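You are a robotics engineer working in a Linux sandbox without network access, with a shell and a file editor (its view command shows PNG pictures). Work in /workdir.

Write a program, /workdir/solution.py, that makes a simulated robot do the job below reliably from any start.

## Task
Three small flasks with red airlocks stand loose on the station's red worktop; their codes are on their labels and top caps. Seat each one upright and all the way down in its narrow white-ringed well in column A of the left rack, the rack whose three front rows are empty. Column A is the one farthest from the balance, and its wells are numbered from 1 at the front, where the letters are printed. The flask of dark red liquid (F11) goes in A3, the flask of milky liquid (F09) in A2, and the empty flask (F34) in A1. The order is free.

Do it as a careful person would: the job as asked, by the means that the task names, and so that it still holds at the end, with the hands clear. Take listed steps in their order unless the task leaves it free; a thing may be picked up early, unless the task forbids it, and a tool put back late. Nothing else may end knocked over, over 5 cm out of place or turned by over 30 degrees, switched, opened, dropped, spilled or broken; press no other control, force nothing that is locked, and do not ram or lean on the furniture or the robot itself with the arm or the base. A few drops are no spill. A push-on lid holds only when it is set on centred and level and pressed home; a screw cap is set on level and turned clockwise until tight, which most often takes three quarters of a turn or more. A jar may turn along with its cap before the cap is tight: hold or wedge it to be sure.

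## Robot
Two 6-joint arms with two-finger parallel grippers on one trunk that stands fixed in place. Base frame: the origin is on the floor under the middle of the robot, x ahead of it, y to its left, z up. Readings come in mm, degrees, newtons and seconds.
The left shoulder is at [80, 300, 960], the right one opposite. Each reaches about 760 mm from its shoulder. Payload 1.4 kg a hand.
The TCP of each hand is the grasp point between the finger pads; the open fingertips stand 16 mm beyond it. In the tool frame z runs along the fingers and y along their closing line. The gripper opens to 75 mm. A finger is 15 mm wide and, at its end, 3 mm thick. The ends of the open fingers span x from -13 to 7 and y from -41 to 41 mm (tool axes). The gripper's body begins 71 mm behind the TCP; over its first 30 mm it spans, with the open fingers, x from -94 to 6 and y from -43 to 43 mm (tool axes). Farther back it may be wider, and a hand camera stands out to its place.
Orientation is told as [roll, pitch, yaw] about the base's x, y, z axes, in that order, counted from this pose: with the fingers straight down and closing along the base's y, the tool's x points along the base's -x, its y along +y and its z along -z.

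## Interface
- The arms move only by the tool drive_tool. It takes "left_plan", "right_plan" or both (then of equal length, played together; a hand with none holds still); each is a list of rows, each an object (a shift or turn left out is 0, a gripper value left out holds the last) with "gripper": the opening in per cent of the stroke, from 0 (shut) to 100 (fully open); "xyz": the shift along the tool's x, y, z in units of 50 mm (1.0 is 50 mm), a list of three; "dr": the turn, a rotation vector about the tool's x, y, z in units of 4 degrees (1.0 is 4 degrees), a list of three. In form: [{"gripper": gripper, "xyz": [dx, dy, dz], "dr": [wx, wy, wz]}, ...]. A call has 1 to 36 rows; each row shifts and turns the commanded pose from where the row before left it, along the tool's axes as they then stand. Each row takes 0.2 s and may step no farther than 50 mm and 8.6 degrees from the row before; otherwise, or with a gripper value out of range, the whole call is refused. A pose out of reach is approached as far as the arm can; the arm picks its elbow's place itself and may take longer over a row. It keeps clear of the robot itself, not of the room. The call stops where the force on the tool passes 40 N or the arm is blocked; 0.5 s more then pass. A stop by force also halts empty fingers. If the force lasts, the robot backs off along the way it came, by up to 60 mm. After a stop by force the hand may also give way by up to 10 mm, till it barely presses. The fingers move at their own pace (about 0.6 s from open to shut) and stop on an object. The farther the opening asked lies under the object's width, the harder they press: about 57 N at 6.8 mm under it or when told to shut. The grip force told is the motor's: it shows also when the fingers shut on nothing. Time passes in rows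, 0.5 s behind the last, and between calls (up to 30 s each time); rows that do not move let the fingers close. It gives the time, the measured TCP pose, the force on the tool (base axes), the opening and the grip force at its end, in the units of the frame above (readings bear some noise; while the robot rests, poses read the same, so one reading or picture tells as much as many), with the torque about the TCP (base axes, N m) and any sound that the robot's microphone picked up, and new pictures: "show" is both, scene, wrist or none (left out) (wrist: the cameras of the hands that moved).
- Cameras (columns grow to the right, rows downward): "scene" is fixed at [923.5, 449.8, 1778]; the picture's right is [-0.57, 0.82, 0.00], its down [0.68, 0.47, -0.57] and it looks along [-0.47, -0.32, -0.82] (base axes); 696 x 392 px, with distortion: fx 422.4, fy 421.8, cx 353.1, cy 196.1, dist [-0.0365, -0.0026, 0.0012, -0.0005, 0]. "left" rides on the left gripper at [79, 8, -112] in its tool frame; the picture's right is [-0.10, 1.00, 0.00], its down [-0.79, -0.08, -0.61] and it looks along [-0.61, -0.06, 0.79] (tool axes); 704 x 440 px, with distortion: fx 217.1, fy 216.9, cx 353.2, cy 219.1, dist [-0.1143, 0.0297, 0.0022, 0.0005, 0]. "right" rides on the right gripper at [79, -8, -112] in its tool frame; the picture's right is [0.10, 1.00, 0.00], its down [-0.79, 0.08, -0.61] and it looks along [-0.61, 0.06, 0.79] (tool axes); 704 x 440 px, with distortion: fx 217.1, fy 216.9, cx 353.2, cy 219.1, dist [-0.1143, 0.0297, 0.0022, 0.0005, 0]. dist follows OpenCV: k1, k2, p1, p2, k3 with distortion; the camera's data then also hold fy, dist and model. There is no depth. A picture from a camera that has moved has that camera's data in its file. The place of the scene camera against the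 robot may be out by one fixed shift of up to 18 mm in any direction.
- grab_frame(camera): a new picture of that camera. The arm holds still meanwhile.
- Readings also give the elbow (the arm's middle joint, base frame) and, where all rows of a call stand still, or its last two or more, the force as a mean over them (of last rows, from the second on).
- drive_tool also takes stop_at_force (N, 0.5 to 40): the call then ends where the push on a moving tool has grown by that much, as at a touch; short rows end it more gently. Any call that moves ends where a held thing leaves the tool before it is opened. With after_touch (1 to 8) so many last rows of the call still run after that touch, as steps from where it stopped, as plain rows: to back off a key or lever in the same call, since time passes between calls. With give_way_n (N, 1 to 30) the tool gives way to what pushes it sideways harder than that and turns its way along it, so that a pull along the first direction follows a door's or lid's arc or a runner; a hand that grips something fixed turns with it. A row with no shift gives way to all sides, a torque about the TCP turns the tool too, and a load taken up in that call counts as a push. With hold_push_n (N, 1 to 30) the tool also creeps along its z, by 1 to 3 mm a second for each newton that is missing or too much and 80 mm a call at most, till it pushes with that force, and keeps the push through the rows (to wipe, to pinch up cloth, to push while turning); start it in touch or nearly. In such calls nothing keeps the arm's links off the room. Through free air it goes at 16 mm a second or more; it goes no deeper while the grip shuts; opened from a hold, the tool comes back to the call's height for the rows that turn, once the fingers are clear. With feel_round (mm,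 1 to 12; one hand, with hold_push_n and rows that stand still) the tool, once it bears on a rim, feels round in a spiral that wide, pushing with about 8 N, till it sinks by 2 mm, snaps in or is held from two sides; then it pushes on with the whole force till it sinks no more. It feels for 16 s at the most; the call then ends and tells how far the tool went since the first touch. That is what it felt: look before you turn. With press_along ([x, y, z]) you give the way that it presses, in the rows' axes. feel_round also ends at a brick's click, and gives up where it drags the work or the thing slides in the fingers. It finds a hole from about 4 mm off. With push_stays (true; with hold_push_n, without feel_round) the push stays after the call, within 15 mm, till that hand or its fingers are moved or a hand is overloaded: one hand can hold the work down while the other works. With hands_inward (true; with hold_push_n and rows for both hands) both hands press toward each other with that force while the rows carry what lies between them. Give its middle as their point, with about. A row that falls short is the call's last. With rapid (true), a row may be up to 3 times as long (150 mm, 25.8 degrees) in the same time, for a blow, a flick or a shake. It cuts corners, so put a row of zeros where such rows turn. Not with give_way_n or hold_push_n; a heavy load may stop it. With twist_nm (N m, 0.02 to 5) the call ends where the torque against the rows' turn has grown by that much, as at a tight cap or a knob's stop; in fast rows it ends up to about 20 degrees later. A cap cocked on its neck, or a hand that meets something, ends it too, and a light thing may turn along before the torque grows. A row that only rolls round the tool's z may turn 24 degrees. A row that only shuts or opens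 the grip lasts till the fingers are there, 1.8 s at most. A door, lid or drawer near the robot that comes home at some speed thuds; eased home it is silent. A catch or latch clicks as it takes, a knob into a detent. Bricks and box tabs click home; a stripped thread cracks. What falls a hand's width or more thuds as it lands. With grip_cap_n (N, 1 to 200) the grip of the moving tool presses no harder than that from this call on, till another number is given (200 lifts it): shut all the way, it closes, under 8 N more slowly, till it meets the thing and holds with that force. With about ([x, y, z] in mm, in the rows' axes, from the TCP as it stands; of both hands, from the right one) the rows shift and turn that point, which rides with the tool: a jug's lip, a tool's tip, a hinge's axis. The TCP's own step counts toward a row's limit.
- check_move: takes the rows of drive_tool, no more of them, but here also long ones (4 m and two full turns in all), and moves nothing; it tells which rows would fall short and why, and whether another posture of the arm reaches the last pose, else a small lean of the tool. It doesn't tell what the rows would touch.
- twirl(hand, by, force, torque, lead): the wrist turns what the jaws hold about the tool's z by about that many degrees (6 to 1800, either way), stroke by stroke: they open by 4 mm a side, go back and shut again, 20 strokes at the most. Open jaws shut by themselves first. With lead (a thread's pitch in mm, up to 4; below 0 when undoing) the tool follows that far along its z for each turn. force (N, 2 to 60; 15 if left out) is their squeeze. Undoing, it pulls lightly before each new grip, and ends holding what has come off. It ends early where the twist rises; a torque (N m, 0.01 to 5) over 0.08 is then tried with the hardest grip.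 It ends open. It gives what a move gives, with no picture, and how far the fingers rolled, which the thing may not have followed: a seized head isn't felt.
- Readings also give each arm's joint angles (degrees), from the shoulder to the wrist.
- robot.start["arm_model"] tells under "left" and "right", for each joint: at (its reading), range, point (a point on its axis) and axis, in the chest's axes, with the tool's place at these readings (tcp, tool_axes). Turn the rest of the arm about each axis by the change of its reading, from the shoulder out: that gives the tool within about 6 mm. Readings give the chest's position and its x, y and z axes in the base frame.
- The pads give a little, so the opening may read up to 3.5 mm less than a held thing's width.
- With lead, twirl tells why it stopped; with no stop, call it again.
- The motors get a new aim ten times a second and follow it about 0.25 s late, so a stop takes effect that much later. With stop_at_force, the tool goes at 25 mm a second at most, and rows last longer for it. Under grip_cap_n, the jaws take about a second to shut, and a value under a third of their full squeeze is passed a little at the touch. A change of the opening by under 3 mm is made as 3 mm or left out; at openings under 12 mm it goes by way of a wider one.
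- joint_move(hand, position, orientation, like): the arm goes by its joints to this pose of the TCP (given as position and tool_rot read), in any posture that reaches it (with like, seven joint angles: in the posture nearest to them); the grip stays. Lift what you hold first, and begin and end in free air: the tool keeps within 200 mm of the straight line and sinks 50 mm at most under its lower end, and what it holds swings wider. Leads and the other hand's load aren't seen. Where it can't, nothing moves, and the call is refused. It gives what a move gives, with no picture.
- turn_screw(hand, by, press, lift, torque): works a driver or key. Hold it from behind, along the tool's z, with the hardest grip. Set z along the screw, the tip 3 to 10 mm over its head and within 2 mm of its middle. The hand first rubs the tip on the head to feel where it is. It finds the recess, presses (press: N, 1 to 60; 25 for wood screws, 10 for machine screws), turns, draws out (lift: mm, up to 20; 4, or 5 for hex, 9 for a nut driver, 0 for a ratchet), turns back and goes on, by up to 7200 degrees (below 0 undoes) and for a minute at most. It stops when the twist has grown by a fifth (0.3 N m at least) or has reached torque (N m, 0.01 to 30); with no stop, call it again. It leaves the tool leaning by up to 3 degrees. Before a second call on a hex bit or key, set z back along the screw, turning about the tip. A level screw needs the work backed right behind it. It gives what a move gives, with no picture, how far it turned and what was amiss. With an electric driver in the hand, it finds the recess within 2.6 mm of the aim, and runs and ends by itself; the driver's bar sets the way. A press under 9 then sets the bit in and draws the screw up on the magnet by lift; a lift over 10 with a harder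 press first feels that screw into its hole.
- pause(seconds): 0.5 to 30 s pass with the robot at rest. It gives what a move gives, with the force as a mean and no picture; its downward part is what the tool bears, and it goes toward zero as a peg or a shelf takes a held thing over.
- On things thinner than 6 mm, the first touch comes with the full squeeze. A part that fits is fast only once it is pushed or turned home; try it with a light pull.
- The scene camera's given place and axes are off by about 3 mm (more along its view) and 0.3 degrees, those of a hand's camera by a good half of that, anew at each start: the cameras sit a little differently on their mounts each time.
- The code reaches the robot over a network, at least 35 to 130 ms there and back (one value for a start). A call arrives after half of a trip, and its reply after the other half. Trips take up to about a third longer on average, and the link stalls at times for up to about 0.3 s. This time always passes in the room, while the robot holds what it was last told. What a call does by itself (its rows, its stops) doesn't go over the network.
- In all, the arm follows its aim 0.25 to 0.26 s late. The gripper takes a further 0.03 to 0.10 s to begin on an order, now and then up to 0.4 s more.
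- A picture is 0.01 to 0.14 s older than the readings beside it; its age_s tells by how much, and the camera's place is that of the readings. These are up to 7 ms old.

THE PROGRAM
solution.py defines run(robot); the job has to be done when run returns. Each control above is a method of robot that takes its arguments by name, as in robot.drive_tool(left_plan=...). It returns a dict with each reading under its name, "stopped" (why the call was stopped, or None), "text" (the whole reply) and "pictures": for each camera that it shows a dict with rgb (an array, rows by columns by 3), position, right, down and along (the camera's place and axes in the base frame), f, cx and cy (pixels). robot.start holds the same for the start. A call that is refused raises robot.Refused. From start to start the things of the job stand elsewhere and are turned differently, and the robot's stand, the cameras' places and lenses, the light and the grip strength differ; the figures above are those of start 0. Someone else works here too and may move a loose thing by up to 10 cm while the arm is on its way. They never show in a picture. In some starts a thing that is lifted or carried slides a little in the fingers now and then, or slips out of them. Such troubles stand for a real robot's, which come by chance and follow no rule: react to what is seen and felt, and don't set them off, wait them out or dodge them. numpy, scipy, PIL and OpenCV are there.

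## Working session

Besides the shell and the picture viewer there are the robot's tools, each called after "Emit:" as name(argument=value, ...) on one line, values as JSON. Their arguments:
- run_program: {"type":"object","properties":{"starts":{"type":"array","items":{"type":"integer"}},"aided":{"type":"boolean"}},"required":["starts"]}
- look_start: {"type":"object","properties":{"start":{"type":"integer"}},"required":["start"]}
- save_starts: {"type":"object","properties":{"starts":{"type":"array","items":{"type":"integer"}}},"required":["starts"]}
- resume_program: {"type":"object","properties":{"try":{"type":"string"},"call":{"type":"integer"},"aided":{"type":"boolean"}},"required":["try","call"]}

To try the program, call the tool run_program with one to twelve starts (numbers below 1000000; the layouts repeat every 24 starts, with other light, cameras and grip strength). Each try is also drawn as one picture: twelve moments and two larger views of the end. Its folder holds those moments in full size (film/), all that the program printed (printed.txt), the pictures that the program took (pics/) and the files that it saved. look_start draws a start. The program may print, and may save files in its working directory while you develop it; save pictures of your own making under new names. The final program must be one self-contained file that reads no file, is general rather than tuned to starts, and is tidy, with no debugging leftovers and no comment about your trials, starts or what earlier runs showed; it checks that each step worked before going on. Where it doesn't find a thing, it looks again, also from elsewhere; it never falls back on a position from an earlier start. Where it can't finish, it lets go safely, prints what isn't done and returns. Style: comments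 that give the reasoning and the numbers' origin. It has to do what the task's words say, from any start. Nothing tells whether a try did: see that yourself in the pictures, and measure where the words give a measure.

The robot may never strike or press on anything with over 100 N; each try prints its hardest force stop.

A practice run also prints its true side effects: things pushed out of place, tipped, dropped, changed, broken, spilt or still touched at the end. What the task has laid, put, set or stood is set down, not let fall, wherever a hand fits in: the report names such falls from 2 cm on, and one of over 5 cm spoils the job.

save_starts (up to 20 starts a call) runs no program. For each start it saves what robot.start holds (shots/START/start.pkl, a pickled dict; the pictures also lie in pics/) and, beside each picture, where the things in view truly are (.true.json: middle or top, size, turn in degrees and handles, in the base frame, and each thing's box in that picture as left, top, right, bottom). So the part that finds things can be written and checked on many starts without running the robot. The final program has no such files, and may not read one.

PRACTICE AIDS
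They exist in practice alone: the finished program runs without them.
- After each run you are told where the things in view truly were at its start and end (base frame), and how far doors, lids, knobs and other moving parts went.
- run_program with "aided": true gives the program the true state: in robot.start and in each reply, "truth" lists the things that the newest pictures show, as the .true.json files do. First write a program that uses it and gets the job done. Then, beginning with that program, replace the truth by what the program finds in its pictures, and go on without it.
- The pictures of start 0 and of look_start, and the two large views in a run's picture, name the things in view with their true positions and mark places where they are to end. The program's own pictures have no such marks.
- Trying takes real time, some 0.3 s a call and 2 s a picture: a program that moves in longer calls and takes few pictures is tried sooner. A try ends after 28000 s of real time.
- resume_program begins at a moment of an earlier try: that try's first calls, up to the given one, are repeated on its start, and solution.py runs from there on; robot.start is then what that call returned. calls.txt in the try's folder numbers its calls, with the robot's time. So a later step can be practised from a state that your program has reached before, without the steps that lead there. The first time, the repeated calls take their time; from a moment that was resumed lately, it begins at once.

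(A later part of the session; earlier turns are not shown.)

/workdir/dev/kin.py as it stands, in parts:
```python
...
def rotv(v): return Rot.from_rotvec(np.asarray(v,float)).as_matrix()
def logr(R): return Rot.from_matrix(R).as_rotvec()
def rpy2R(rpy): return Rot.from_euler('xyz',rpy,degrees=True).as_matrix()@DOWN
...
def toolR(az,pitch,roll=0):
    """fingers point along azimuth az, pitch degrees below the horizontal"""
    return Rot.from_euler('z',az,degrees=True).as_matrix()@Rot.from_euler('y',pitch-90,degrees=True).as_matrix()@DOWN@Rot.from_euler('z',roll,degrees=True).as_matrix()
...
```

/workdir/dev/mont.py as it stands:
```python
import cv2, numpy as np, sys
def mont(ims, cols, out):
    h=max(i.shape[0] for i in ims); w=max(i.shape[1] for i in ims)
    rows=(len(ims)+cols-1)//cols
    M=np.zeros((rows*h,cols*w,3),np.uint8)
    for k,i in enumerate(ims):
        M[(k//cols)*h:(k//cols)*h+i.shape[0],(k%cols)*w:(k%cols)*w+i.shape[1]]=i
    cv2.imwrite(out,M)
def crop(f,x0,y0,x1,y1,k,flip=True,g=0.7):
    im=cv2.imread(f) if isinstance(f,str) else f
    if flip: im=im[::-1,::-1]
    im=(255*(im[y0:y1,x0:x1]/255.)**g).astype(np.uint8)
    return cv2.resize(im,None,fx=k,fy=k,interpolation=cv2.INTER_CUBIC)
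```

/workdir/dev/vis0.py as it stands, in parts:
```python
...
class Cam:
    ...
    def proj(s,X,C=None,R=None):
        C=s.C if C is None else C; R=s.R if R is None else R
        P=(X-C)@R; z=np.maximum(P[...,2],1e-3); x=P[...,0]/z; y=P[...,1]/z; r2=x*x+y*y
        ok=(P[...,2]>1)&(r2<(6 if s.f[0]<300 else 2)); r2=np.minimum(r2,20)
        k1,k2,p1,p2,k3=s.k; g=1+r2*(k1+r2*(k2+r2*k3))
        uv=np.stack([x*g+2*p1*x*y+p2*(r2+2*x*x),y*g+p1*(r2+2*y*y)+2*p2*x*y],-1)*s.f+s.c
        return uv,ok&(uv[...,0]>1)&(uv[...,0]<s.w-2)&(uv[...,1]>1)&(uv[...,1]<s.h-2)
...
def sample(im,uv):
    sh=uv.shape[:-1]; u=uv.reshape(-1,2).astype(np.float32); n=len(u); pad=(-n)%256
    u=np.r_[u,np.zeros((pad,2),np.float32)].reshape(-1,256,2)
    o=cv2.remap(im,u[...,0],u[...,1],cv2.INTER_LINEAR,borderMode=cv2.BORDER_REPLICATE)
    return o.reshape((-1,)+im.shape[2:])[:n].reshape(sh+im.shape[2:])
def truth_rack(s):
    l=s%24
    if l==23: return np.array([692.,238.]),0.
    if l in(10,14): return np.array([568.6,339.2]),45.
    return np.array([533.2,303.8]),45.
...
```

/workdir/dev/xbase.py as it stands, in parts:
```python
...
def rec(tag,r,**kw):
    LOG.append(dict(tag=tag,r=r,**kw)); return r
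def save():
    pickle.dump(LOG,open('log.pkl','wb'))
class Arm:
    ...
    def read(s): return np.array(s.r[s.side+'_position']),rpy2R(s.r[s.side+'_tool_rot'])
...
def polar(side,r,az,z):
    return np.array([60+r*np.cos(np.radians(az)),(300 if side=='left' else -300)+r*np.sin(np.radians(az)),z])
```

View /workdir/dev/a.png

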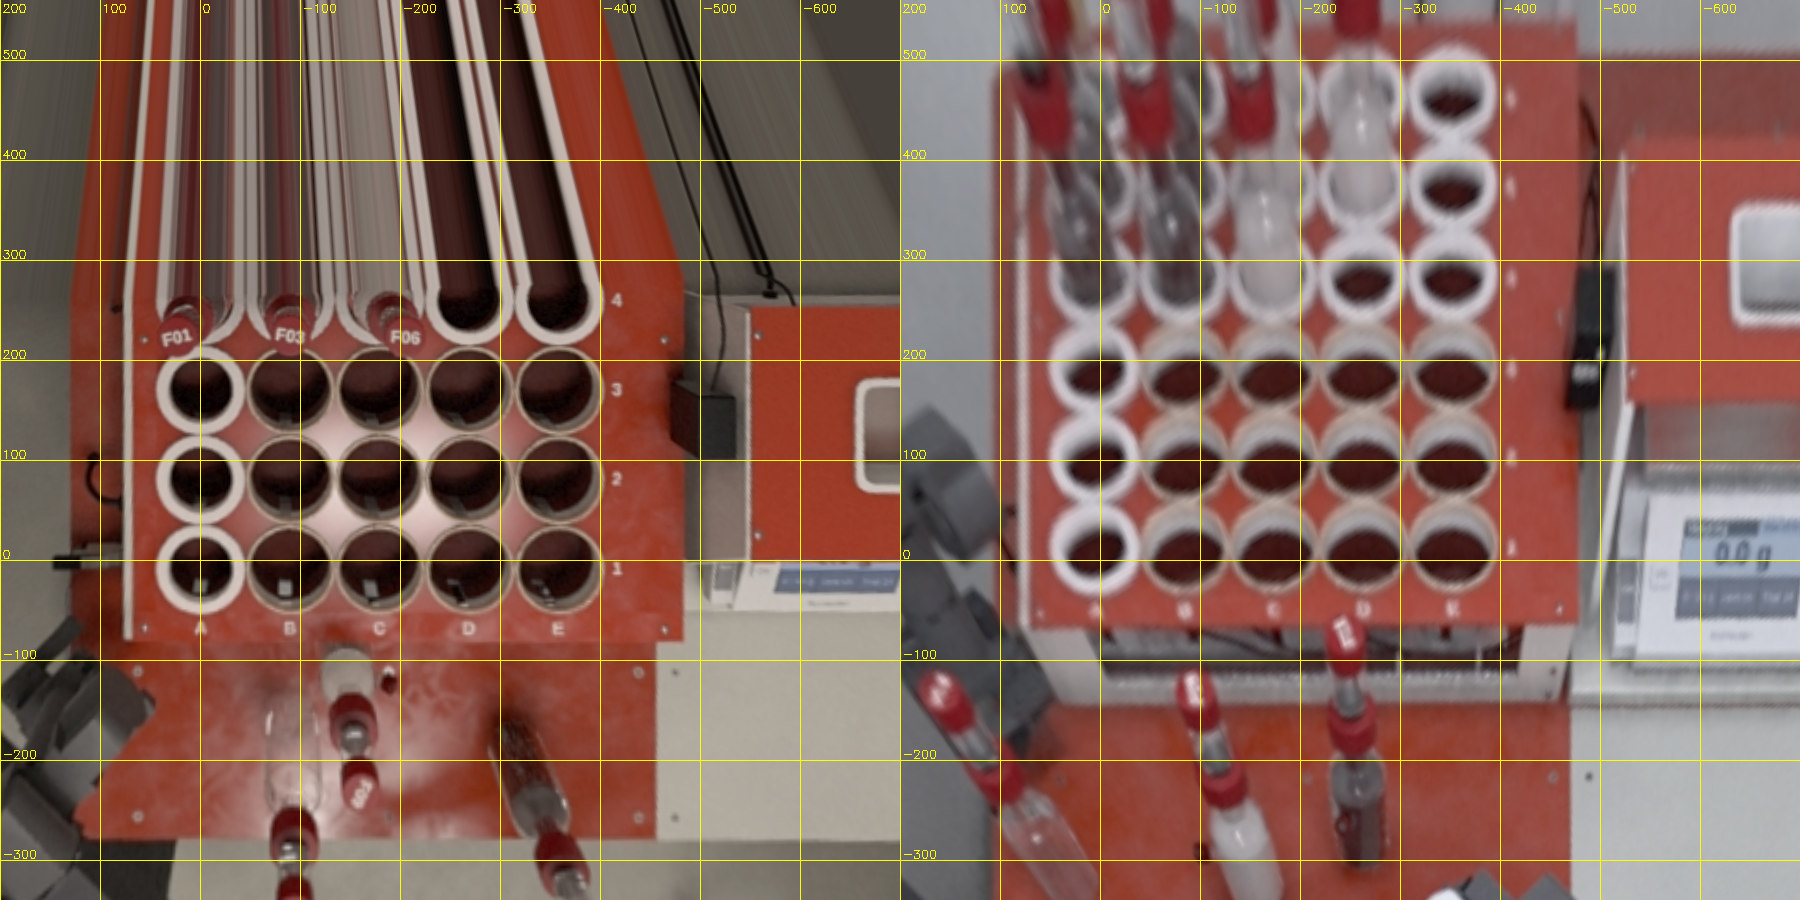

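```bash
cd /workdir; cat > dev/rack0.py <<'E'
from vis0 import *
# params: per ring type: 4 edges (r,z)
G0=dict(pitch=89.,w=np.array([[43.5,955],[43.5,952],[32,955],[32,943.]]),b=np.array([[43.5,954],[43.5,952],[39.5,955],[39.5,938.]]))
WELLS=[(i,j,'w' if j==0 else 'b') for i in range(3) for j in range(5)]+[(3,3,'w'),(3,4,'w'),(4,4,'w'),(5,4,'w')]
def points(g,C,n=40):
    """edge points in rack frame seen from C: X, tangent, dark-side direction, ids"""
    out=[]
    t=np.linspace(0,2*np.pi,n,endpoint=False); e=np.c_[np.cos(t),np.sin(t),0*t]; T=np.c_[-np.sin(t),np.cos(t),0*t]
    for k,(i,j,ty) in enumerate(WELLS):
        c=np.array([g['pitch']*i,-g['pitch']*j,0.]); p=g[ty]
        for m in range(4):
            X=c+p[m,0]*e+[0,0,p[m,1]]; V=X-C; far=(V[:,:2]*e[:,:2]).sum(1)>0
            if m==0: ok=far
            if m==1: ok=~far
            if m==2:
                Y=X+V*((p[3,1]-2-X[:,2])/V[:,2])[:,None]; ok=~far&(np.linalg.norm((Y-c)[:,:2],axis=1)<p[3,0])
            if m==3:
                Y=X+V*((p[2,1]+2-X[:,2])/V[:,2])[:,None]; ok=far&(np.linalg.norm((Y-c)[:,:2],axis=1)<p[2,0])
            if m<2:
                for (i2,j2) in [(i+1,j),(i-1,j),(i,j+1),(i,j-1)]:
                    if i2>=0 and 0<=j2<5:
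                        Y=X+V*((953-X[:,2])/V[:,2])[:,None]
                        ok=ok&(np.hypot(Y[:,0]-89*i2,Y[:,1]+89*j2)>50)
            for a in np.nonzero(ok)[0]: out.append((k,m,ty=='w',t[a]))
    return np.array(out)
def geom(g,ids):
    k=ids[:,0].astype(int); m=ids[:,1].astype(int); w=ids[:,2]>0; t=ids[:,3]
    W=np.array([(i,-j) for i,j,_ in WELLS])*g['pitch']; p=np.where(w[:,None],g['w'][m],g['b'][m])
    e=np.c_[np.cos(t),np.sin(t),0*t]; X=np.c_[W[k]+p[:,:1]*e[:,:2],p[:,1]]
    return X,np.c_[-np.sin(t),np.cos(t),0*t],e*np.where(m<2,1,-1)[:,None]
def normals(c,X,T,D):
    u,ok=c.proj(X); a=c.proj(X+T*.5)[0]-u; b=c.proj(X+D*.5)[0]-u
    n=np.c_[-a[:,1],a[:,0]]; n/=np.linalg.norm(n,axis=1,keepdims=True)+1e-9; n*=np.sign((n*b).sum(1))[:,None]
    return u,n,ok
def search(G,u,n,rng):
    s=np.arange(-rng-1,rng+1.01,.5); t=np.c_[-n[:,1],n[:,0]]
    pr=sum(sample(G,u[:,None]+s[None,:,None]*n[:,None]+k*t[:,None]) for k in(-1,0,1))/3
    d=pr[:,:-4]-pr[:,4:]; s=s[2:-2]
    k=np.argmax(d[:,1:-1]*np.exp(-.5*(s[1:-1]/(rng*.8))**2),1)+1; i=np.arange(len(k))
    a,b,c=d[i,k-1],d[i,k],d[i,k+1]; ok=(b>=a)&(b>=c)&(b>6)
    return s[k]+.25*(a-c)/np.minimum(a-2*b+c,-1e-6),ok,b
def fit(c,g,rngs=(5,4,3,2,2,2),prior=(15,.1)):
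    G=cv2.GaussianBlur(c.rgb[...,1].astype(np.float32),(0,0),.6)
    C0,R0=c.C.copy(),c.R.copy(); x=np.zeros(6)
    for rng in rngs:
        ids=points(g,c.C); X,T,D=geom(g,ids); u,n,ok=normals(c,X,T,D)
        off,good,_=search(G,u,n,rng); tot=ok.sum(); ok&=good
        X,n,q,ids=X[ok],n[ok],(u+off[:,None]*n)[ok],ids[ok]
        def f(x): return np.r_[((c.proj(X,C0+x[:3],rotv(x[3:])@R0)[0]-q)*n).sum(1),x[:3]/prior[0],x[3:]/prior[1]]
        r=least_squares(f,x,loss='cauchy',f_scale=max(.4,rng/5),x_scale=[1,1,1,.003,.003,.003]); x=r.x
        c.C,c.R=C0+x[:3],rotv(x[3:])@R0
    res=r.fun[:-6]
    return dict(ids=ids,n=n,q=q,res=res,frac=(np.abs(res)<.7).sum()/tot,tot=tot)
def coarse(c,g,axes,steps):
    G=cv2.GaussianBlur(c.rgb[...,1].astype(np.float32),(0,0),1.0); G=np.sqrt(G+5)
    ids=points(g,c.C,20); X,T,D=geom(g,ids); u,n,ok=normals(c,X,T,D); best=(-1e9,None)
    import itertools
    for v in itertools.product(*steps):
        x=np.array(v)@axes; u,ok=c.proj(X,c.C+x[:3],rotv(x[3:])@c.R)
        sc=((sample(G,u-1.5*n)-sample(G,u+1.5*n))*ok).sum()
        if sc>best[0]: best=(sc,x)
    x=best[1]; c.C,c.R=c.C+x[:3],rotv(x[3:])@c.R
def to_rack(c,s):
    o,a=truth_rack(s); R=Rot.from_euler('z',a,degrees=True).as_matrix()
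    c.C=R.T@(c.C-np.r_[o,0]); c.R=R.T@c.R; c.C0,c.R0=c.C.copy(),c.R.copy(); return R
def draw(c,g,k=1):
    im=(255*(c.rgb[...,::-1]/255.)**.7).astype(np.uint8); im=cv2.resize(im,None,fx=k,fy=k,interpolation=cv2.INTER_CUBIC)
    X,T,D=geom(g,points(g,c.C)); u,ok=c.proj(X)
    for p in u[ok]: im[int((p[1]+.5)*k),int((p[0]+.5)*k)]=(0,255,0)
    return im
E
python3 - <<'E'
import sys; sys.path.insert(0,'dev')
from rack0 import *
from mont import *
np.set_printoptions(precision=1,suppress=True,linewidth=150)
L=pickle.load(open('runs/006_start0/log.pkl','rb')); ims=[]; out=[]
for e in L:
    if 'left' not in e['r'].get('pictures',{}) or e['tag']=='start': continue
    c=Cam(e['r']['pictures']['left']); Rr=to_rack(c,0)
    tcp=Rr.T@(np.array(e['r']['left_position'])-np.r_[truth_rack(0)[0],0])
    # rotate about the tcp
    ax=np.array([np.r_[np.cross(a,c.C-tcp),a] for a in c.R.T])*np.pi/180
    coarse(c,G0,ax,[np.arange(-7,7.1,1),np.arange(-7,7.1,1),np.arange(-6,6.1,1.5)])
    r=fit(c,G0); dR=c.R@c.R0.T; t2=c.C+dR@(tcp-c.C0)
    Rt=Rr.T@rpy2R(e['r']['left_tool_rot'])
    print(np.array(e['r']['left_joint angles']),'frac %.2f'%r['frac'],r['tot'],'tcp err',Rr@(t2-tcp),'rot base',Rr@np.degrees(logr(dR)),'rot tool',Rt.T@np.degrees(logr(dR)))
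    ims.append(draw(c,G0)[::-1,::-1][200:]); out.append((c,r))
mont(ims,2,'dev/a.png'); pickle.dump(out,open('dev/fits0.pkl','wb'))
E
```

```text
[ -0.1 -11.4   0.   66.7  83.2  89.9  -0.2] frac 0.59 955 tcp err [-0.9  2.6 -2.5] rot base [0.9 2.1 0.6] rot tool [-1.   2.1  0.2]
[ 24.7 -12.2   0.   67.9  82.7  89.8   0.1] frac 0.57 946 tcp err [ 2.1  7.  -3.3] rot base [2.1 1.3 0.6] rot tool [-1.4  2.1  0.5]
[ 45.3 -12.4   0.   67.6  82.8  90.    0.3] frac 0.55 813 tcp err [ 4.2  8.6 -4.6] rot base [3.  0.4 0.4] rot tool [-1.6  2.4  0.9]
[-15.2 -12.7   0.   68.2  83.1  89.7  -0.8] frac 0.53 946 tcp err [-1.8  1.3 -1.5] rot base [-0.1  2.1  0.4] rot tool [-0.6  2.  -0. ]
[ 0.1 -2.1  0.  70.4 81.6 90.1  0.1] frac 0.54 942 tcp err [-0.9  3.4 -0.1] rot base [1.  1.9 0.6] rot tool [-1.2  1.9  0. ]
[-0.1 12.8  0.  53.3 74.  90.1  0. ] frac 0.56 985 tcp err [-0.4  2.1 -0.8] rot base [0.9 2.2 0.6] rot tool [-1.1  2.2  0.2]
[ 0.  14.3  0.  62.  53.2 90.1  0. ] frac 0.52 928 tcp err [ 0.9  1.  -2.2] rot base [0.9 2.4 0.7] rot tool [-1.1  2.4  0.2]
[-0.1  6.8  0.  75.  38.7 89.9 -0.1] frac 0.50 831 tcp err [ 2.1 -0.9 -4.3] rot base [0.8 2.4 0.9] rot tool [-1.1  2.4  0.2]
[-6.9 21.6  0.  60.3 37.6 89.9 -0.2] frac 0.44 719 tcp err [ 3.3 -2.6 -3.8] rot base [0.1 2.5 0.4] rot tool [-0.6  2.5  0.2]
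[-6.9 23.7  0.  46.9 43.7 89.9 -0.1] frac 0.44 511 tcp err [ 4.2 -2.3 -4.1] rot base [0.1 2.6 0.5] rot tool [-0.6  2.5  0.1]
[-11.8  29.9   0.   57.7  20.4  90.   -0.1] frac 0.32 332 tcp err [10.6 -3.4 -8.4] rot base [-0.5  2.5  0.1] rot tool [-0.1  2.5 -0.1]
[-11.8 -17.4   0.  108.8  16.   90.   -0.1] frac 0.44 694 tcp err [ 4.2  1.9 -6.3] rot base [-0.4  2.3  0.6] rot tool [-0.6  2.3 -0.1]
[ 10.4 -33.3   0.  111.5  36.4  90.3   0.1] frac 0.54 764 tcp err [ 3.3  4.  -6.2] rot base [1.1 2.  0.9] rot tool [-1.1  2.2  0.3]
[ 9.9 -1.   0.  36.7 83.8 89.9 -0.1] frac 0.62 839 tcp err [ 1.7  1.1 -4.4] rot base [1.3 1.9 0.8] rot tool [-1.2  2.1  0.4]
```

View /workdir/dev/a.png

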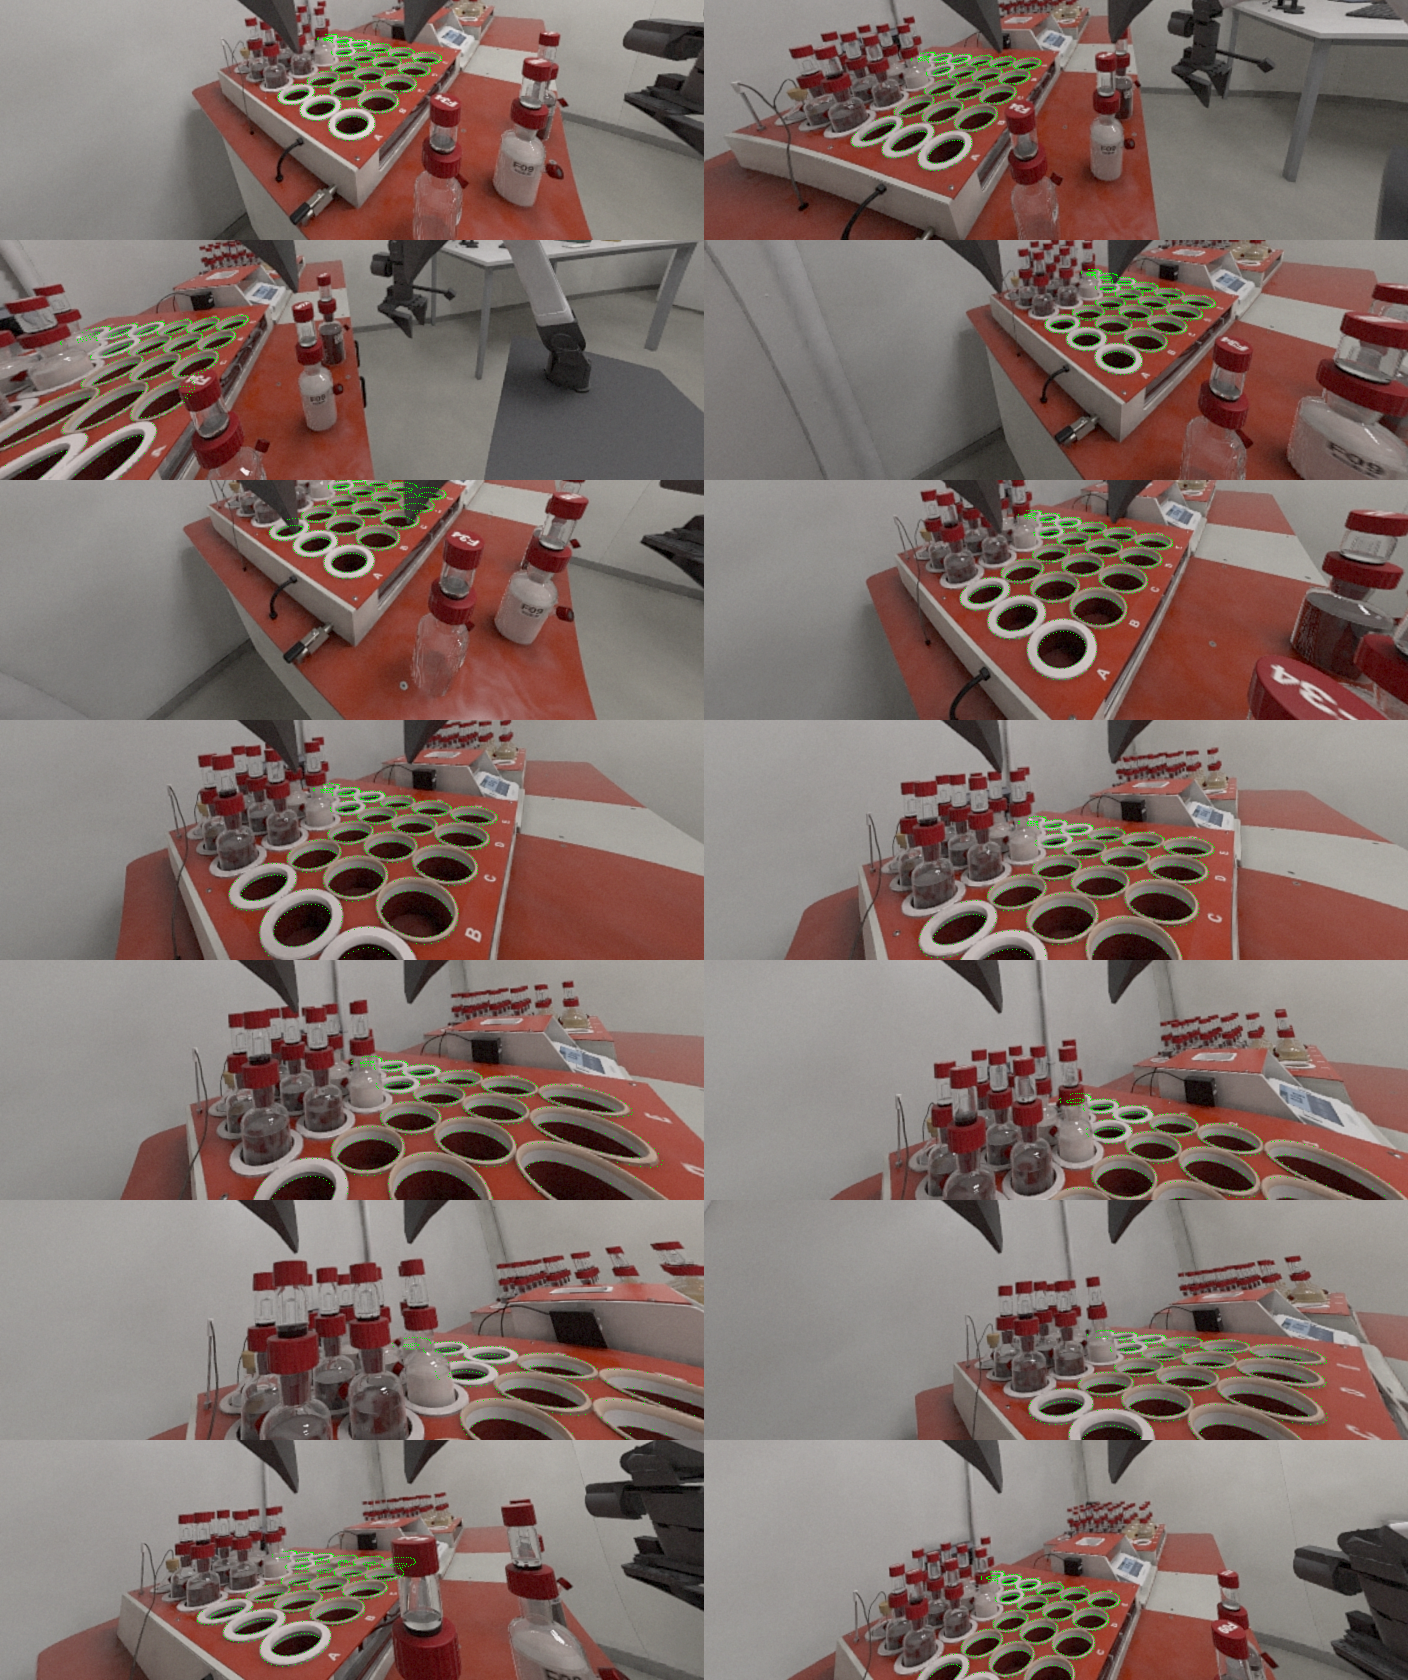

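```bash
cd /workdir; cat > dev/ba.py <<'E'
import sys; sys.path.insert(0,'dev')
from rack0 import *
import rack0
np.set_printoptions(precision=2,suppress=True,linewidth=150)
cams=[c for c,r in pickle.load(open('dev/fits0.pkl','rb'))]; nh=len(cams)
g=dict(pitch=89.,w=G0['w'].copy(),b=G0['b'].copy())
sc=[]
for s in range(40):
    st=pickle.load(open(f'shots/{s}/start.pkl','rb')); c=Cam(st['pictures']['scene']); to_rack(c,s)
    coarse(c,g,np.eye(6)[:3],[np.arange(-20,21,4)]*3); r=fit(c,g,prior=(10,.004))
    if r['frac']>.4: sc.append(c)
print(len(sc)); cams+=sc
def unpack(x):
    return dict(pitch=89.,w=x[:8].reshape(4,2),b=x[8:16].reshape(4,2))
x=np.r_[g['w'].ravel(),g['b'].ravel(),0,0,0,0,0]
for it in range(5):
    g=unpack(x); H=np.zeros((len(x),len(x))); b=np.zeros(len(x)); fr=[]; allr=[]
    for ci,c in enumerate(cams):
        r=fit(c,g,rngs=(3,2,2),prior=(15,.1)); fr.append(r['frac'])
        ids=r['ids']; row=np.array([WELLS[int(k)][0] for k in ids[:,0]]); col=np.array([WELLS[int(k)][1] for k in ids[:,0]])
        def f(y):
            X=geom(unpack(y),ids)[0]; X[:,0]+=y[16]*(row>2); X[:,1]-=y[17]*col+y[18]*(col==0)
            return ((c.proj(X,c.C+y[-6:-3],rotv(y[-3:])@c.R)[0]-r['q'])*r['n']).sum(1)+(y[19] if ci<nh else y[20])
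        y=np.r_[x,np.zeros(6)]; r0=f(y); J=np.array([(f(y+1e-4*e)-r0)/1e-4 for e in np.eye(len(y))]).T
        w=1/(1+(r0/.5)**2); A=J.T@(J*w[:,None]); a=J.T@(w*r0); n=len(x)
        S=A[:n,n:]@np.linalg.inv(A[n:,n:]); k=1 if ci<nh else .3; H+=k*(A[:n,:n]-S@A[n:,:n]); b+=k*(a[:n]-S@a[n:]); allr.append(r0)
    H[1,1]+=1e6
    x=x-1.5*np.linalg.solve(H+1e-3*np.eye(len(x)),b); print(x,np.mean(fr[:nh]),np.mean(fr[nh:]),np.median(np.abs(np.concatenate(allr[:nh]))))
d=np.array([c.C-c.C0 for c in sc]); print(d.mean(0),d.std(0))
pickle.dump((unpack(x),cams[:nh]),open('dev/g.pkl','wb'))
E
time python3 dev/ba.py
```

```text
36
[ 43.14 955.    43.09 954.11  32.8  955.05  33.39 943.6   43.53 955.32  43.25 953.48  40.72 955.26  40.55 936.61   0.59   0.1   -0.02   0.4    0.35] 0.516350265362787 0.5714512823252454 0.24960952201571515
[ 43.11 955.    42.93 954.53  32.79 954.98  33.46 946.64  43.64 955.17  43.16 953.85  40.9  955.31  40.87 936.57   0.5    0.19  -0.05   0.39   0.38] 0.6094950161722703 0.6584012021072498 0.2688470117888703
[ 43.24 955.    42.96 954.41  32.64 954.94  32.65 948.34  43.69 955.23  43.32 953.77  40.77 955.31  40.93 936.27   0.51   0.19  -0.08   0.3    0.31] 0.5824783399561405 0.6308175104827349 0.3032876037481545
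[ 43.33 955.    43.05 954.3   32.69 955.02  32.77 948.25  43.76 955.23  43.36 953.68  40.79 955.34  40.89 936.15   0.59   0.22  -0.02   0.27   0.29] 0.6105470319124703 0.645870963963099 0.26389460525081576
[ 43.33 955.    43.07 954.3   32.65 954.98  32.88 948.2   43.74 955.23  43.37 953.68  40.78 955.34  40.87 936.17   0.57   0.22   0.02   0.27   0.29] 0.6214174700268025 0.6590965119671284 0.2651349946770464
[ 2.91 -0.86 -2.2 ] [7.03 8.2  2.84]
real	0m15.468s
user	0m15.402s
sys	0m0.164s
```

```bash
cd /workdir; cat > dev/x2.py <<'E'
def run(robot):
    rec('start',robot.start)
    L=Arm(robot,'left'); Rr=Arm(robot,'right')
    E=rotv(np.radians([-1.0,2.2,0.2])); dp=np.array([1,2,-1.])
    def go(p,R,n=1,**kw):
        p=np.array(p,float)-dp; R=R@E.T
        show=kw.pop('show',None)
        L.go(p,R,hold=1,show=show if n==0 else None,**kw)
        for i in range(n):
            pp,RR=L.read(); L.go(L.p+(p-pp),(R@RR.T)@L.R,hold=1,tag='fix',show=show if i==n-1 else None)
    def tr():
        print([(t['name'][:5],t['centre'],t['tilt']) for t in L.r['truth'] if 'tilt' in t and t['centre'][1]>100])
    try:
        Rr.go(Rr.p+[0,0,110]); Rr.go(polar('right',300,0,1180),toolR(0,45)); Rr.go([560,-150,1180],toolR(80,35),show='wrist')
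        L.go(L.p+[0,0,110],tag='up')
        L.go(polar('left',260,0,1160),toolR(0,48),tag='hi')
        R=toolR(-16.6,35)
        go([375-50,206+15,1120],R,tag='pre',show='both',n=0)
        go([375,206,1060],R,tag='pre2',show='both')
        go([375,206,1013],R,tag='at',show='both'); tr()
        L.go(L.p,grip=0,hold=3,show='both',tag='grip'); print(L.r['left_gripper_force']); tr()
        L.go(L.p+[0,0,30],step=15,hold=2,show='both',tag='lift'); tr()
        L.go(L.p+[0,0,95],step=20,hold=2,show='both',tag='lift'); tr()
        R=toolR(0,35)
        go([533,304,1125],R,tag='hover',show='both',step=20); tr()
        rec('r',robot.grab_frame(camera='right'))
        for k in range(5):
            L.go(L.p+[0,0,-18],step=6,hold=2,show='both',tag='down',stop_at_force=12); tr()
            if L.r['stopped']: break
        rec('r',robot.grab_frame(camera='right'))
        print(L.r['text'])
    finally: save()
E
cat dev/kin.py dev/xbase.py dev/x2.py > solution.py
```

```text
(no output)
```

Emit:
run_program(starts=[0], aided=true)

```text
start 0: the program ran to its end; ended at 33 s after 22 calls; force stops 0; side effects: spare small1/cap is still touched; picture: runs/007_start0/film.png
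truly, at the start (base frame, mm): small fermentation flask middle [516.0, -97.0, 939.0], turned -30.0 degrees; left rack well A3 top [659.0, 430.0, 893.0], turned -45.0 degrees; small fermentation flask middle [407.0, 46.0, 939.0], turned -70.0 degrees; left rack well A2 top [596.0, 367.0, 893.0], turned -45.0 degrees; small fermentation flask middle [379.0, 195.0, 939.0], turned 19.0 degrees; left rack well A1 top [533.0, 304.0, 893.0], turned -45.0 degrees; left coolant valve middle [416.0, 390.0, 890.0], turned to 0.0 degrees (shut 0.0, open 90.0); airlock middle [375.0, 206.0, 1041.0], turned 19.0 degrees; vent cap middle [375.0, 206.0, 1076.0], turned 19.0 degrees; left rack cable middle [500.0, 433.0, 907.0]; airlock middle [522.0, -88.0, 1041.0], turned -30.0 degrees; airlock middle [417.0, 49.0, 1044.0], turned -70.0 degrees; vent cap middle [522.0, -88.0, 1077.0], turned -30.0 degrees; vent cap middle [417.0, 49.0, 1082.0], turned -70.0 degrees
truly, at the end (base frame, mm): small fermentation flask middle [516.0, -97.0, 939.0], turned -30.0 degrees; left rack well A3 top [659.0, 430.0, 893.0], turned -45.0 degrees; small fermentation flask middle [407.0, 46.0, 939.0], turned -70.0 degrees; left rack well A2 top [596.0, 367.0, 893.0], turned -45.0 degrees; small fermentation flask middle [551.0, 292.0, 1026.0], turned 36.0 degrees; left rack well A1 top [533.0, 304.0, 893.0], turned -45.0 degrees; airlock middle [556.0, 301.0, 1128.0], turned 36.0 degrees; vent cap middle [560.0, 301.0, 1163.0], turned 36.0 degrees; vent cap middle [522.0, -88.0, 1077.0], turned -30.0 degrees; airlock middle [522.0, -88.0, 1041.0], turned -30.0 degrees; left rack cable middle [500.0, 433.0, 907.0]; airlock middle [722.0, 492.0, 1076.0], turned 158.0 degrees; vent cap middle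 [722.0, 492.0, 1113.0], turned 158.0 degrees; left coolant valve middle [416.0, 390.0, 890.0], turned to 0.0 degrees (shut 0.0, open 90.0); vent cap middle [785.0, 431.0, 1110.0], turned 153.0 degrees; airlock middle [785.0, 431.0, 1074.0], turned 153.0 degrees
truly, parts that move: left coolant valve turns from 0 (shut) to 90 (open) degrees: 0 at the start, 0 to 0 on the way, 0 at the end
1032.0], 1), ('airlo', [538.0, 301.0, 1133.0], 1), ('vent ', [538.0, 301.0, 1168.0], 1), ('vent ', [722.0, 492.0, 1113.0], 0), ('airlo', [722.0, 492.0, 1076.0], 0), ('vent ', [785.0, 431.0, 1110.0], 0)]
down left t 27.9 cmd [ 540.6  305.1 1105.1] err [-6.  -1.2 -6.4] rot [ 0.1  2.5 -0.2] F [1.3, -0.9, 4.0] w 42.8 None
[('small', [543.0, 292.0, 1024.0], 0), ('airlo', [536.0, 302.0, 1126.0], 0), ('vent ', [536.0, 302.0, 1161.0], 0), ('airlo', [722.0, 492.0, 1076.0], 0), ('vent ', [722.0, 492.0, 1113.0], 0), ('airlo', [785.0, 431.0, 1074.0], 0)]
down left t 29.6 cmd [ 540.6  305.1 1087.1] err [-3.8 -1.2 11.5] rot [ 0.  -0.5 -0.2] F [-0.3, -0.8, 5.6] w 42.8 None
[('small', [544.0, 292.0, 1025.0], 1), ('airlo', [540.0, 302.0, 1126.0], 1), ('vent ', [540.0, 302.0, 1161.0], 1), ('airlo', [722.0, 492.0, 1076.0], 0), ('vent ', [722.0, 492.0, 1113.0], 0), ('airlo', [785.0, 431.0, 1074.0], 0)]
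down left t 31.3 cmd [ 540.6  305.1 1069.1] err [ 1.4 -1.1 29.9] rot [-0.  -4.  -0.3] F [-0.7, 0.2, 8.0] w 42.8 None
[('small', [547.0, 292.0, 1026.0], 3), ('airlo', [547.0, 302.0, 1127.0], 3), ('vent ', [549.0, 302.0, 1162.0], 3), ('airlo', [722.0, 492.0, 1076.0], 0), ('vent ', [722.0, 492.0, 1113.0], 0), ('airlo', [785.0, 431.0, 1074.0], 0), ('vent ', [785.0, 431.0, 1110.0], 0)]
down left t 33.0 cmd [ 540.6  305.1 1051.1] err [ 8.6 -1.3 47.8] rot [-0.  -7.7 -0.3] F [-2.3, -0.2, 7.7] w 42.8 None
[('small', [551.0, 292.0, 1026.0], 6), ('airlo', [556.0, 301.0, 1128.0], 6), ('vent ', [560.0, 301.0, 1163.0], 6), ('airlo', [722.0, 492.0, 1076.0], 0), ('vent ', [722.0, 492.0, 1113.0], 0), ('vent ', [785.0, 431.0, 1110.0], 0), ('airlo', [785.0, 431.0, 1074.0], 0)]
time_s: 33.0
left_position: [549.2, 303.8, 1098.9]
left_tool_rot: [-1.8, -68.1, 1.4]
left_ft_force: [-2.3, -0.2, 7.7]
left_mean force: [-1.05, -0.38, 9.9]
left_wrist_torque: [-0.02, 0.5, -0.06]
left_width: 42.8
left_gripper_force: 56.1
left_joint angles: [-1.0, 2.3, 0.0, 100.2, 9.4, 88.6, 0.2]
left_elbow: [90.9, 299.8, 1224.0]
right_position: [491.0, -202.7, 1176.3]
right_tool_rot: [3.2, -51.3, 49.4]
right_ft_force: [1.8, 0.1, 1.2]
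right_mean force: [1.78, -0.24, 1.32]
right_wrist_torque: [-0.06, 0.05, -0.04]
right_width: 75.0
right_gripper_force: 0.1
right_joint angles: [2.2, 31.1, 0.0, 25.0, 85.8, 52.4, -35.3]
right_elbow: [215.9, -294.0, 1186.1]
left joints allow a turn about the tool's z of: [120.0, -120.0]
chest position: [-0.2, -0.2, 960.1]
chest axes: [[1.0, 0.0, 0.0002], [0.0, 1.0, 0.0001], [-0.0002, -0.0001, 1.0]]
```

```bash
cd /workdir; cut -c1-200 runs/007_start0/printed.txt | head -32;  python3 - <<'E'
import sys,glob,pickle; sys.path.insert(0,'dev')
from mont import *
L=pickle.load(open('runs/007_start0/log.pkl','rb')); ims=[]
for i,e in enumerate(L):
    P=e['r'].get('pictures',{})
    print(i,e['tag'],list(P),end=';')
def get(i,c):
    im=L[i]['r']['pictures'][c]['rgb'][...,::-1]
    im=(im[::-1,::-1] if c!='scene' else im).copy(); cv2.putText(im,str(i),(5,25),0,0.8,(0,255,255),2); return im
mont([get(6,'left'),get(8,'left'),get(10,'left'),get(11,'left'),get(13,'left'),get(15,'left'),get(16,'right'),get(17,'left'),get(17,'scene')],3,'dev/a.png')
E
```

```text
 right t 1.4 cmd [ 396.  -302.9  994.1] err [ 0.1  0.1 -1. ] rot [ 0.   0.4 -0. ] F [-2.7, -0.8, -2.4] w 75.0 None
 right t 3.5 cmd [ 360. -300. 1180.] err [-0.6 -0.8 -3.7] rot [-0.   0.9  0.1] F [1.3, 1.1, 1.0] w 75.0 None
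 right t 6.1 cmd [ 560. -150. 1180.] err [-70.1 -53.5   1.4] rot [ -2.4   2.6 -28.2] F [3.5, 0.0, 4.2] w 75.0 None
up left t 7.5 cmd [306.8 300.1 994.1] err [-1.3 -0.4 -2.9] rot [ 0.   0.9 -0.1] F [-0.6, 0.4, -3.3] w 75.0 None
hi left t 9.4 cmd [ 320.  300. 1160.] err [-0.9 -0.2 -2.8] rot [ 0.   1.1 -0.1] F [1.9, 0.3, 3.3] w 75.0 None
pre left t 11.0 cmd [ 324.  219. 1121.] err [-0.2 -0.2  0.6] rot [-0.1  0.3  0.3] F [0.2, -0.3, 1.9] w 75.0 None
pre2 left t 12.4 cmd [ 374.  204. 1061.] err [-0.4  0.1  3.2] rot [-0.2 -0.1  0.3] F [0.0, -1.3, 2.0] w 75.0 None
fix left t 13.4 cmd [ 374.4  203.9 1057.8] err [-1.4  0.7  3. ] rot [-0.   0.1  0.4] F [0.9, -0.1, 1.2] w 75.0 None
at left t 14.6 cmd [ 374.  204. 1014.] err [-0.3 -0.3  0.6] rot [0.1 0.1 0. ] F [2.0, -0.5, 1.1] w 75.0 None
fix left t 15.5 cmd [ 374.3  204.3 1013.4] err [-0.6 -0.7  1.2] rot [0.2 0.1 0. ] F [2.1, 0.4, 1.9] w 75.0 None
[('small', [379.0, 195.0, 939.0], 0), ('airlo', [375.0, 206.0, 1041.0], 0), ('vent ', [375.0, 206.0, 1076.0], 0)]
grip left t 17.1 cmd [ 374.3  204.3 1013.4] err [-0.3 -0.1  1.1] rot [0.1 0.2 0. ] F [-0.7, -0.6, 0.8] w 42.8 None
57.2
[('small', [379.0, 196.0, 940.0], 0), ('airlo', [376.0, 207.0, 1041.0], 0), ('vent ', [376.0, 207.0, 1076.0], 0)]
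lift left t 18.7 cmd [ 374.3  204.3 1043.4] err [ -6.6   2.  -14.6] rot [0.9 2.6 0.2] F [-1.1, -0.6, -4.6] w 42.8 None
[('small', [370.0, 199.0, 954.0], 3), ('airlo', [371.0, 208.0, 1055.0], 3), ('vent ', [372.0, 208.0, 1090.0], 3)]
lift left t 20.7 cmd [ 374.3  204.3 1138.4] err [ -4.7   1.2 -11. ] rot [0.8 2.3 0. ] F [-0.9, 0.6, -5.0] w 42.8 None
[('small', [372.0, 198.0, 1052.0], 2), ('airlo', [373.0, 208.0, 1154.0], 2), ('vent ', [374.0, 208.0, 1189.0], 2)]
hover left t 23.5 cmd [ 532.  302. 1126.] err [ -8.6  -3.1 -15.1] rot [-0.   3.2 -0.9] F [-4.2, -0.3, -4.9] w 42.8 None
fix left t 24.4 cmd [ 540.6  305.1 1141.1] err [ -8.6  -3.3 -16.8] rot [ 0.1  3.4 -0.5] F [-4.9, 0.3, -4.6] w 42.8 None
[('small', [540.0, 290.0, 1050.0], 1), ('airlo', [534.0, 300.0, 1151.0], 1), ('vent ', [534.0, 300.0, 1186.0], 1), ('vent ', [722.0, 492.0, 1113.0], 0), ('airlo', [722.0, 492.0, 1076.0], 0), ('vent ',
down left t 26.2 cmd [ 540.6  305.1 1123.1] err [ -4.9  -2.6 -16.7] rot [ 0.1  3.6 -0.5] F [3.1, 0.8, 0.0] w 42.8 None
[('small', [543.0, 291.0, 1032.0], 1), ('airlo', [538.0, 301.0, 1133.0], 1), ('vent ', [538.0, 301.0, 1168.0], 1), ('vent ', [722.0, 492.0, 1113.0], 0), ('airlo', [722.0, 492.0, 1076.0], 0), ('vent ',
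down left t 27.9 cmd [ 540.6  305.1 1105.1] err [-6.  -1.2 -6.4] rot [ 0.1  2.5 -0.2] F [1.3, -0.9, 4.0] w 42.8 None
[('small', [543.0, 292.0, 1024.0], 0), ('airlo', [536.0, 302.0, 1126.0], 0), ('vent ', [536.0, 302.0, 1161.0], 0), ('airlo', [722.0, 492.0, 1076.0], 0), ('vent ', [722.0, 492.0, 1113.0], 0), ('airlo',
down left t 29.6 cmd [ 540.6  305.1 1087.1] err [-3.8 -1.2 11.5] rot [ 0.  -0.5 -0.2] F [-0.3, -0.8, 5.6] w 42.8 None
[('small', [544.0, 292.0, 1025.0], 1), ('airlo', [540.0, 302.0, 1126.0], 1), ('vent ', [540.0, 302.0, 1161.0], 1), ('airlo', [722.0, 492.0, 1076.0], 0), ('vent ', [722.0, 492.0, 1113.0], 0), ('airlo',
down left t 31.3 cmd [ 540.6  305.1 1069.1] err [ 1.4 -1.1 29.9] rot [-0.  -4.  -0.3] F [-0.7, 0.2, 8.0] w 42.8 None
[('small', [547.0, 292.0, 1026.0], 3), ('airlo', [547.0, 302.0, 1127.0], 3), ('vent ', [549.0, 302.0, 1162.0], 3), ('airlo', [722.0, 492.0, 1076.0], 0), ('vent ', [722.0, 492.0, 1113.0], 0), ('airlo',
down left t 33.0 cmd [ 540.6  305.1 1051.1] err [ 8.6 -1.3 47.8] rot [-0.  -7.7 -0.3] F [-2.3, -0.2, 7.7] w 42.8 None
[('small', [551.0, 292.0, 1026.0], 6), ('airlo', [556.0, 301.0, 1128.0], 6), ('vent ', [560.0, 301.0, 1163.0], 6), ('airlo', [722.0, 492.0, 1076.0], 0), ('vent ', [722.0, 492.0, 1113.0], 0), ('vent ',
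time_s: 33.0
0 start ['scene', 'right', 'left'];1  [];2  [];3  ['right'];4 up [];5 hi [];6 pre ['scene', 'left'];7 pre2 [];8 fix ['scene', 'left'];9 at [];10 fix ['scene', 'left'];11 grip ['scene', 'left'];12 lift ['scene', 'left'];13 lift ['scene', 'left'];14 hover [];15 fix ['scene', 'left'];16 r ['right'];17 down ['scene', 'left'];18 down ['scene', 'left'];19 down ['scene', 'left'];20 down ['scene', 'left'];21 down ['scene', 'left'];22 r ['right'];
```

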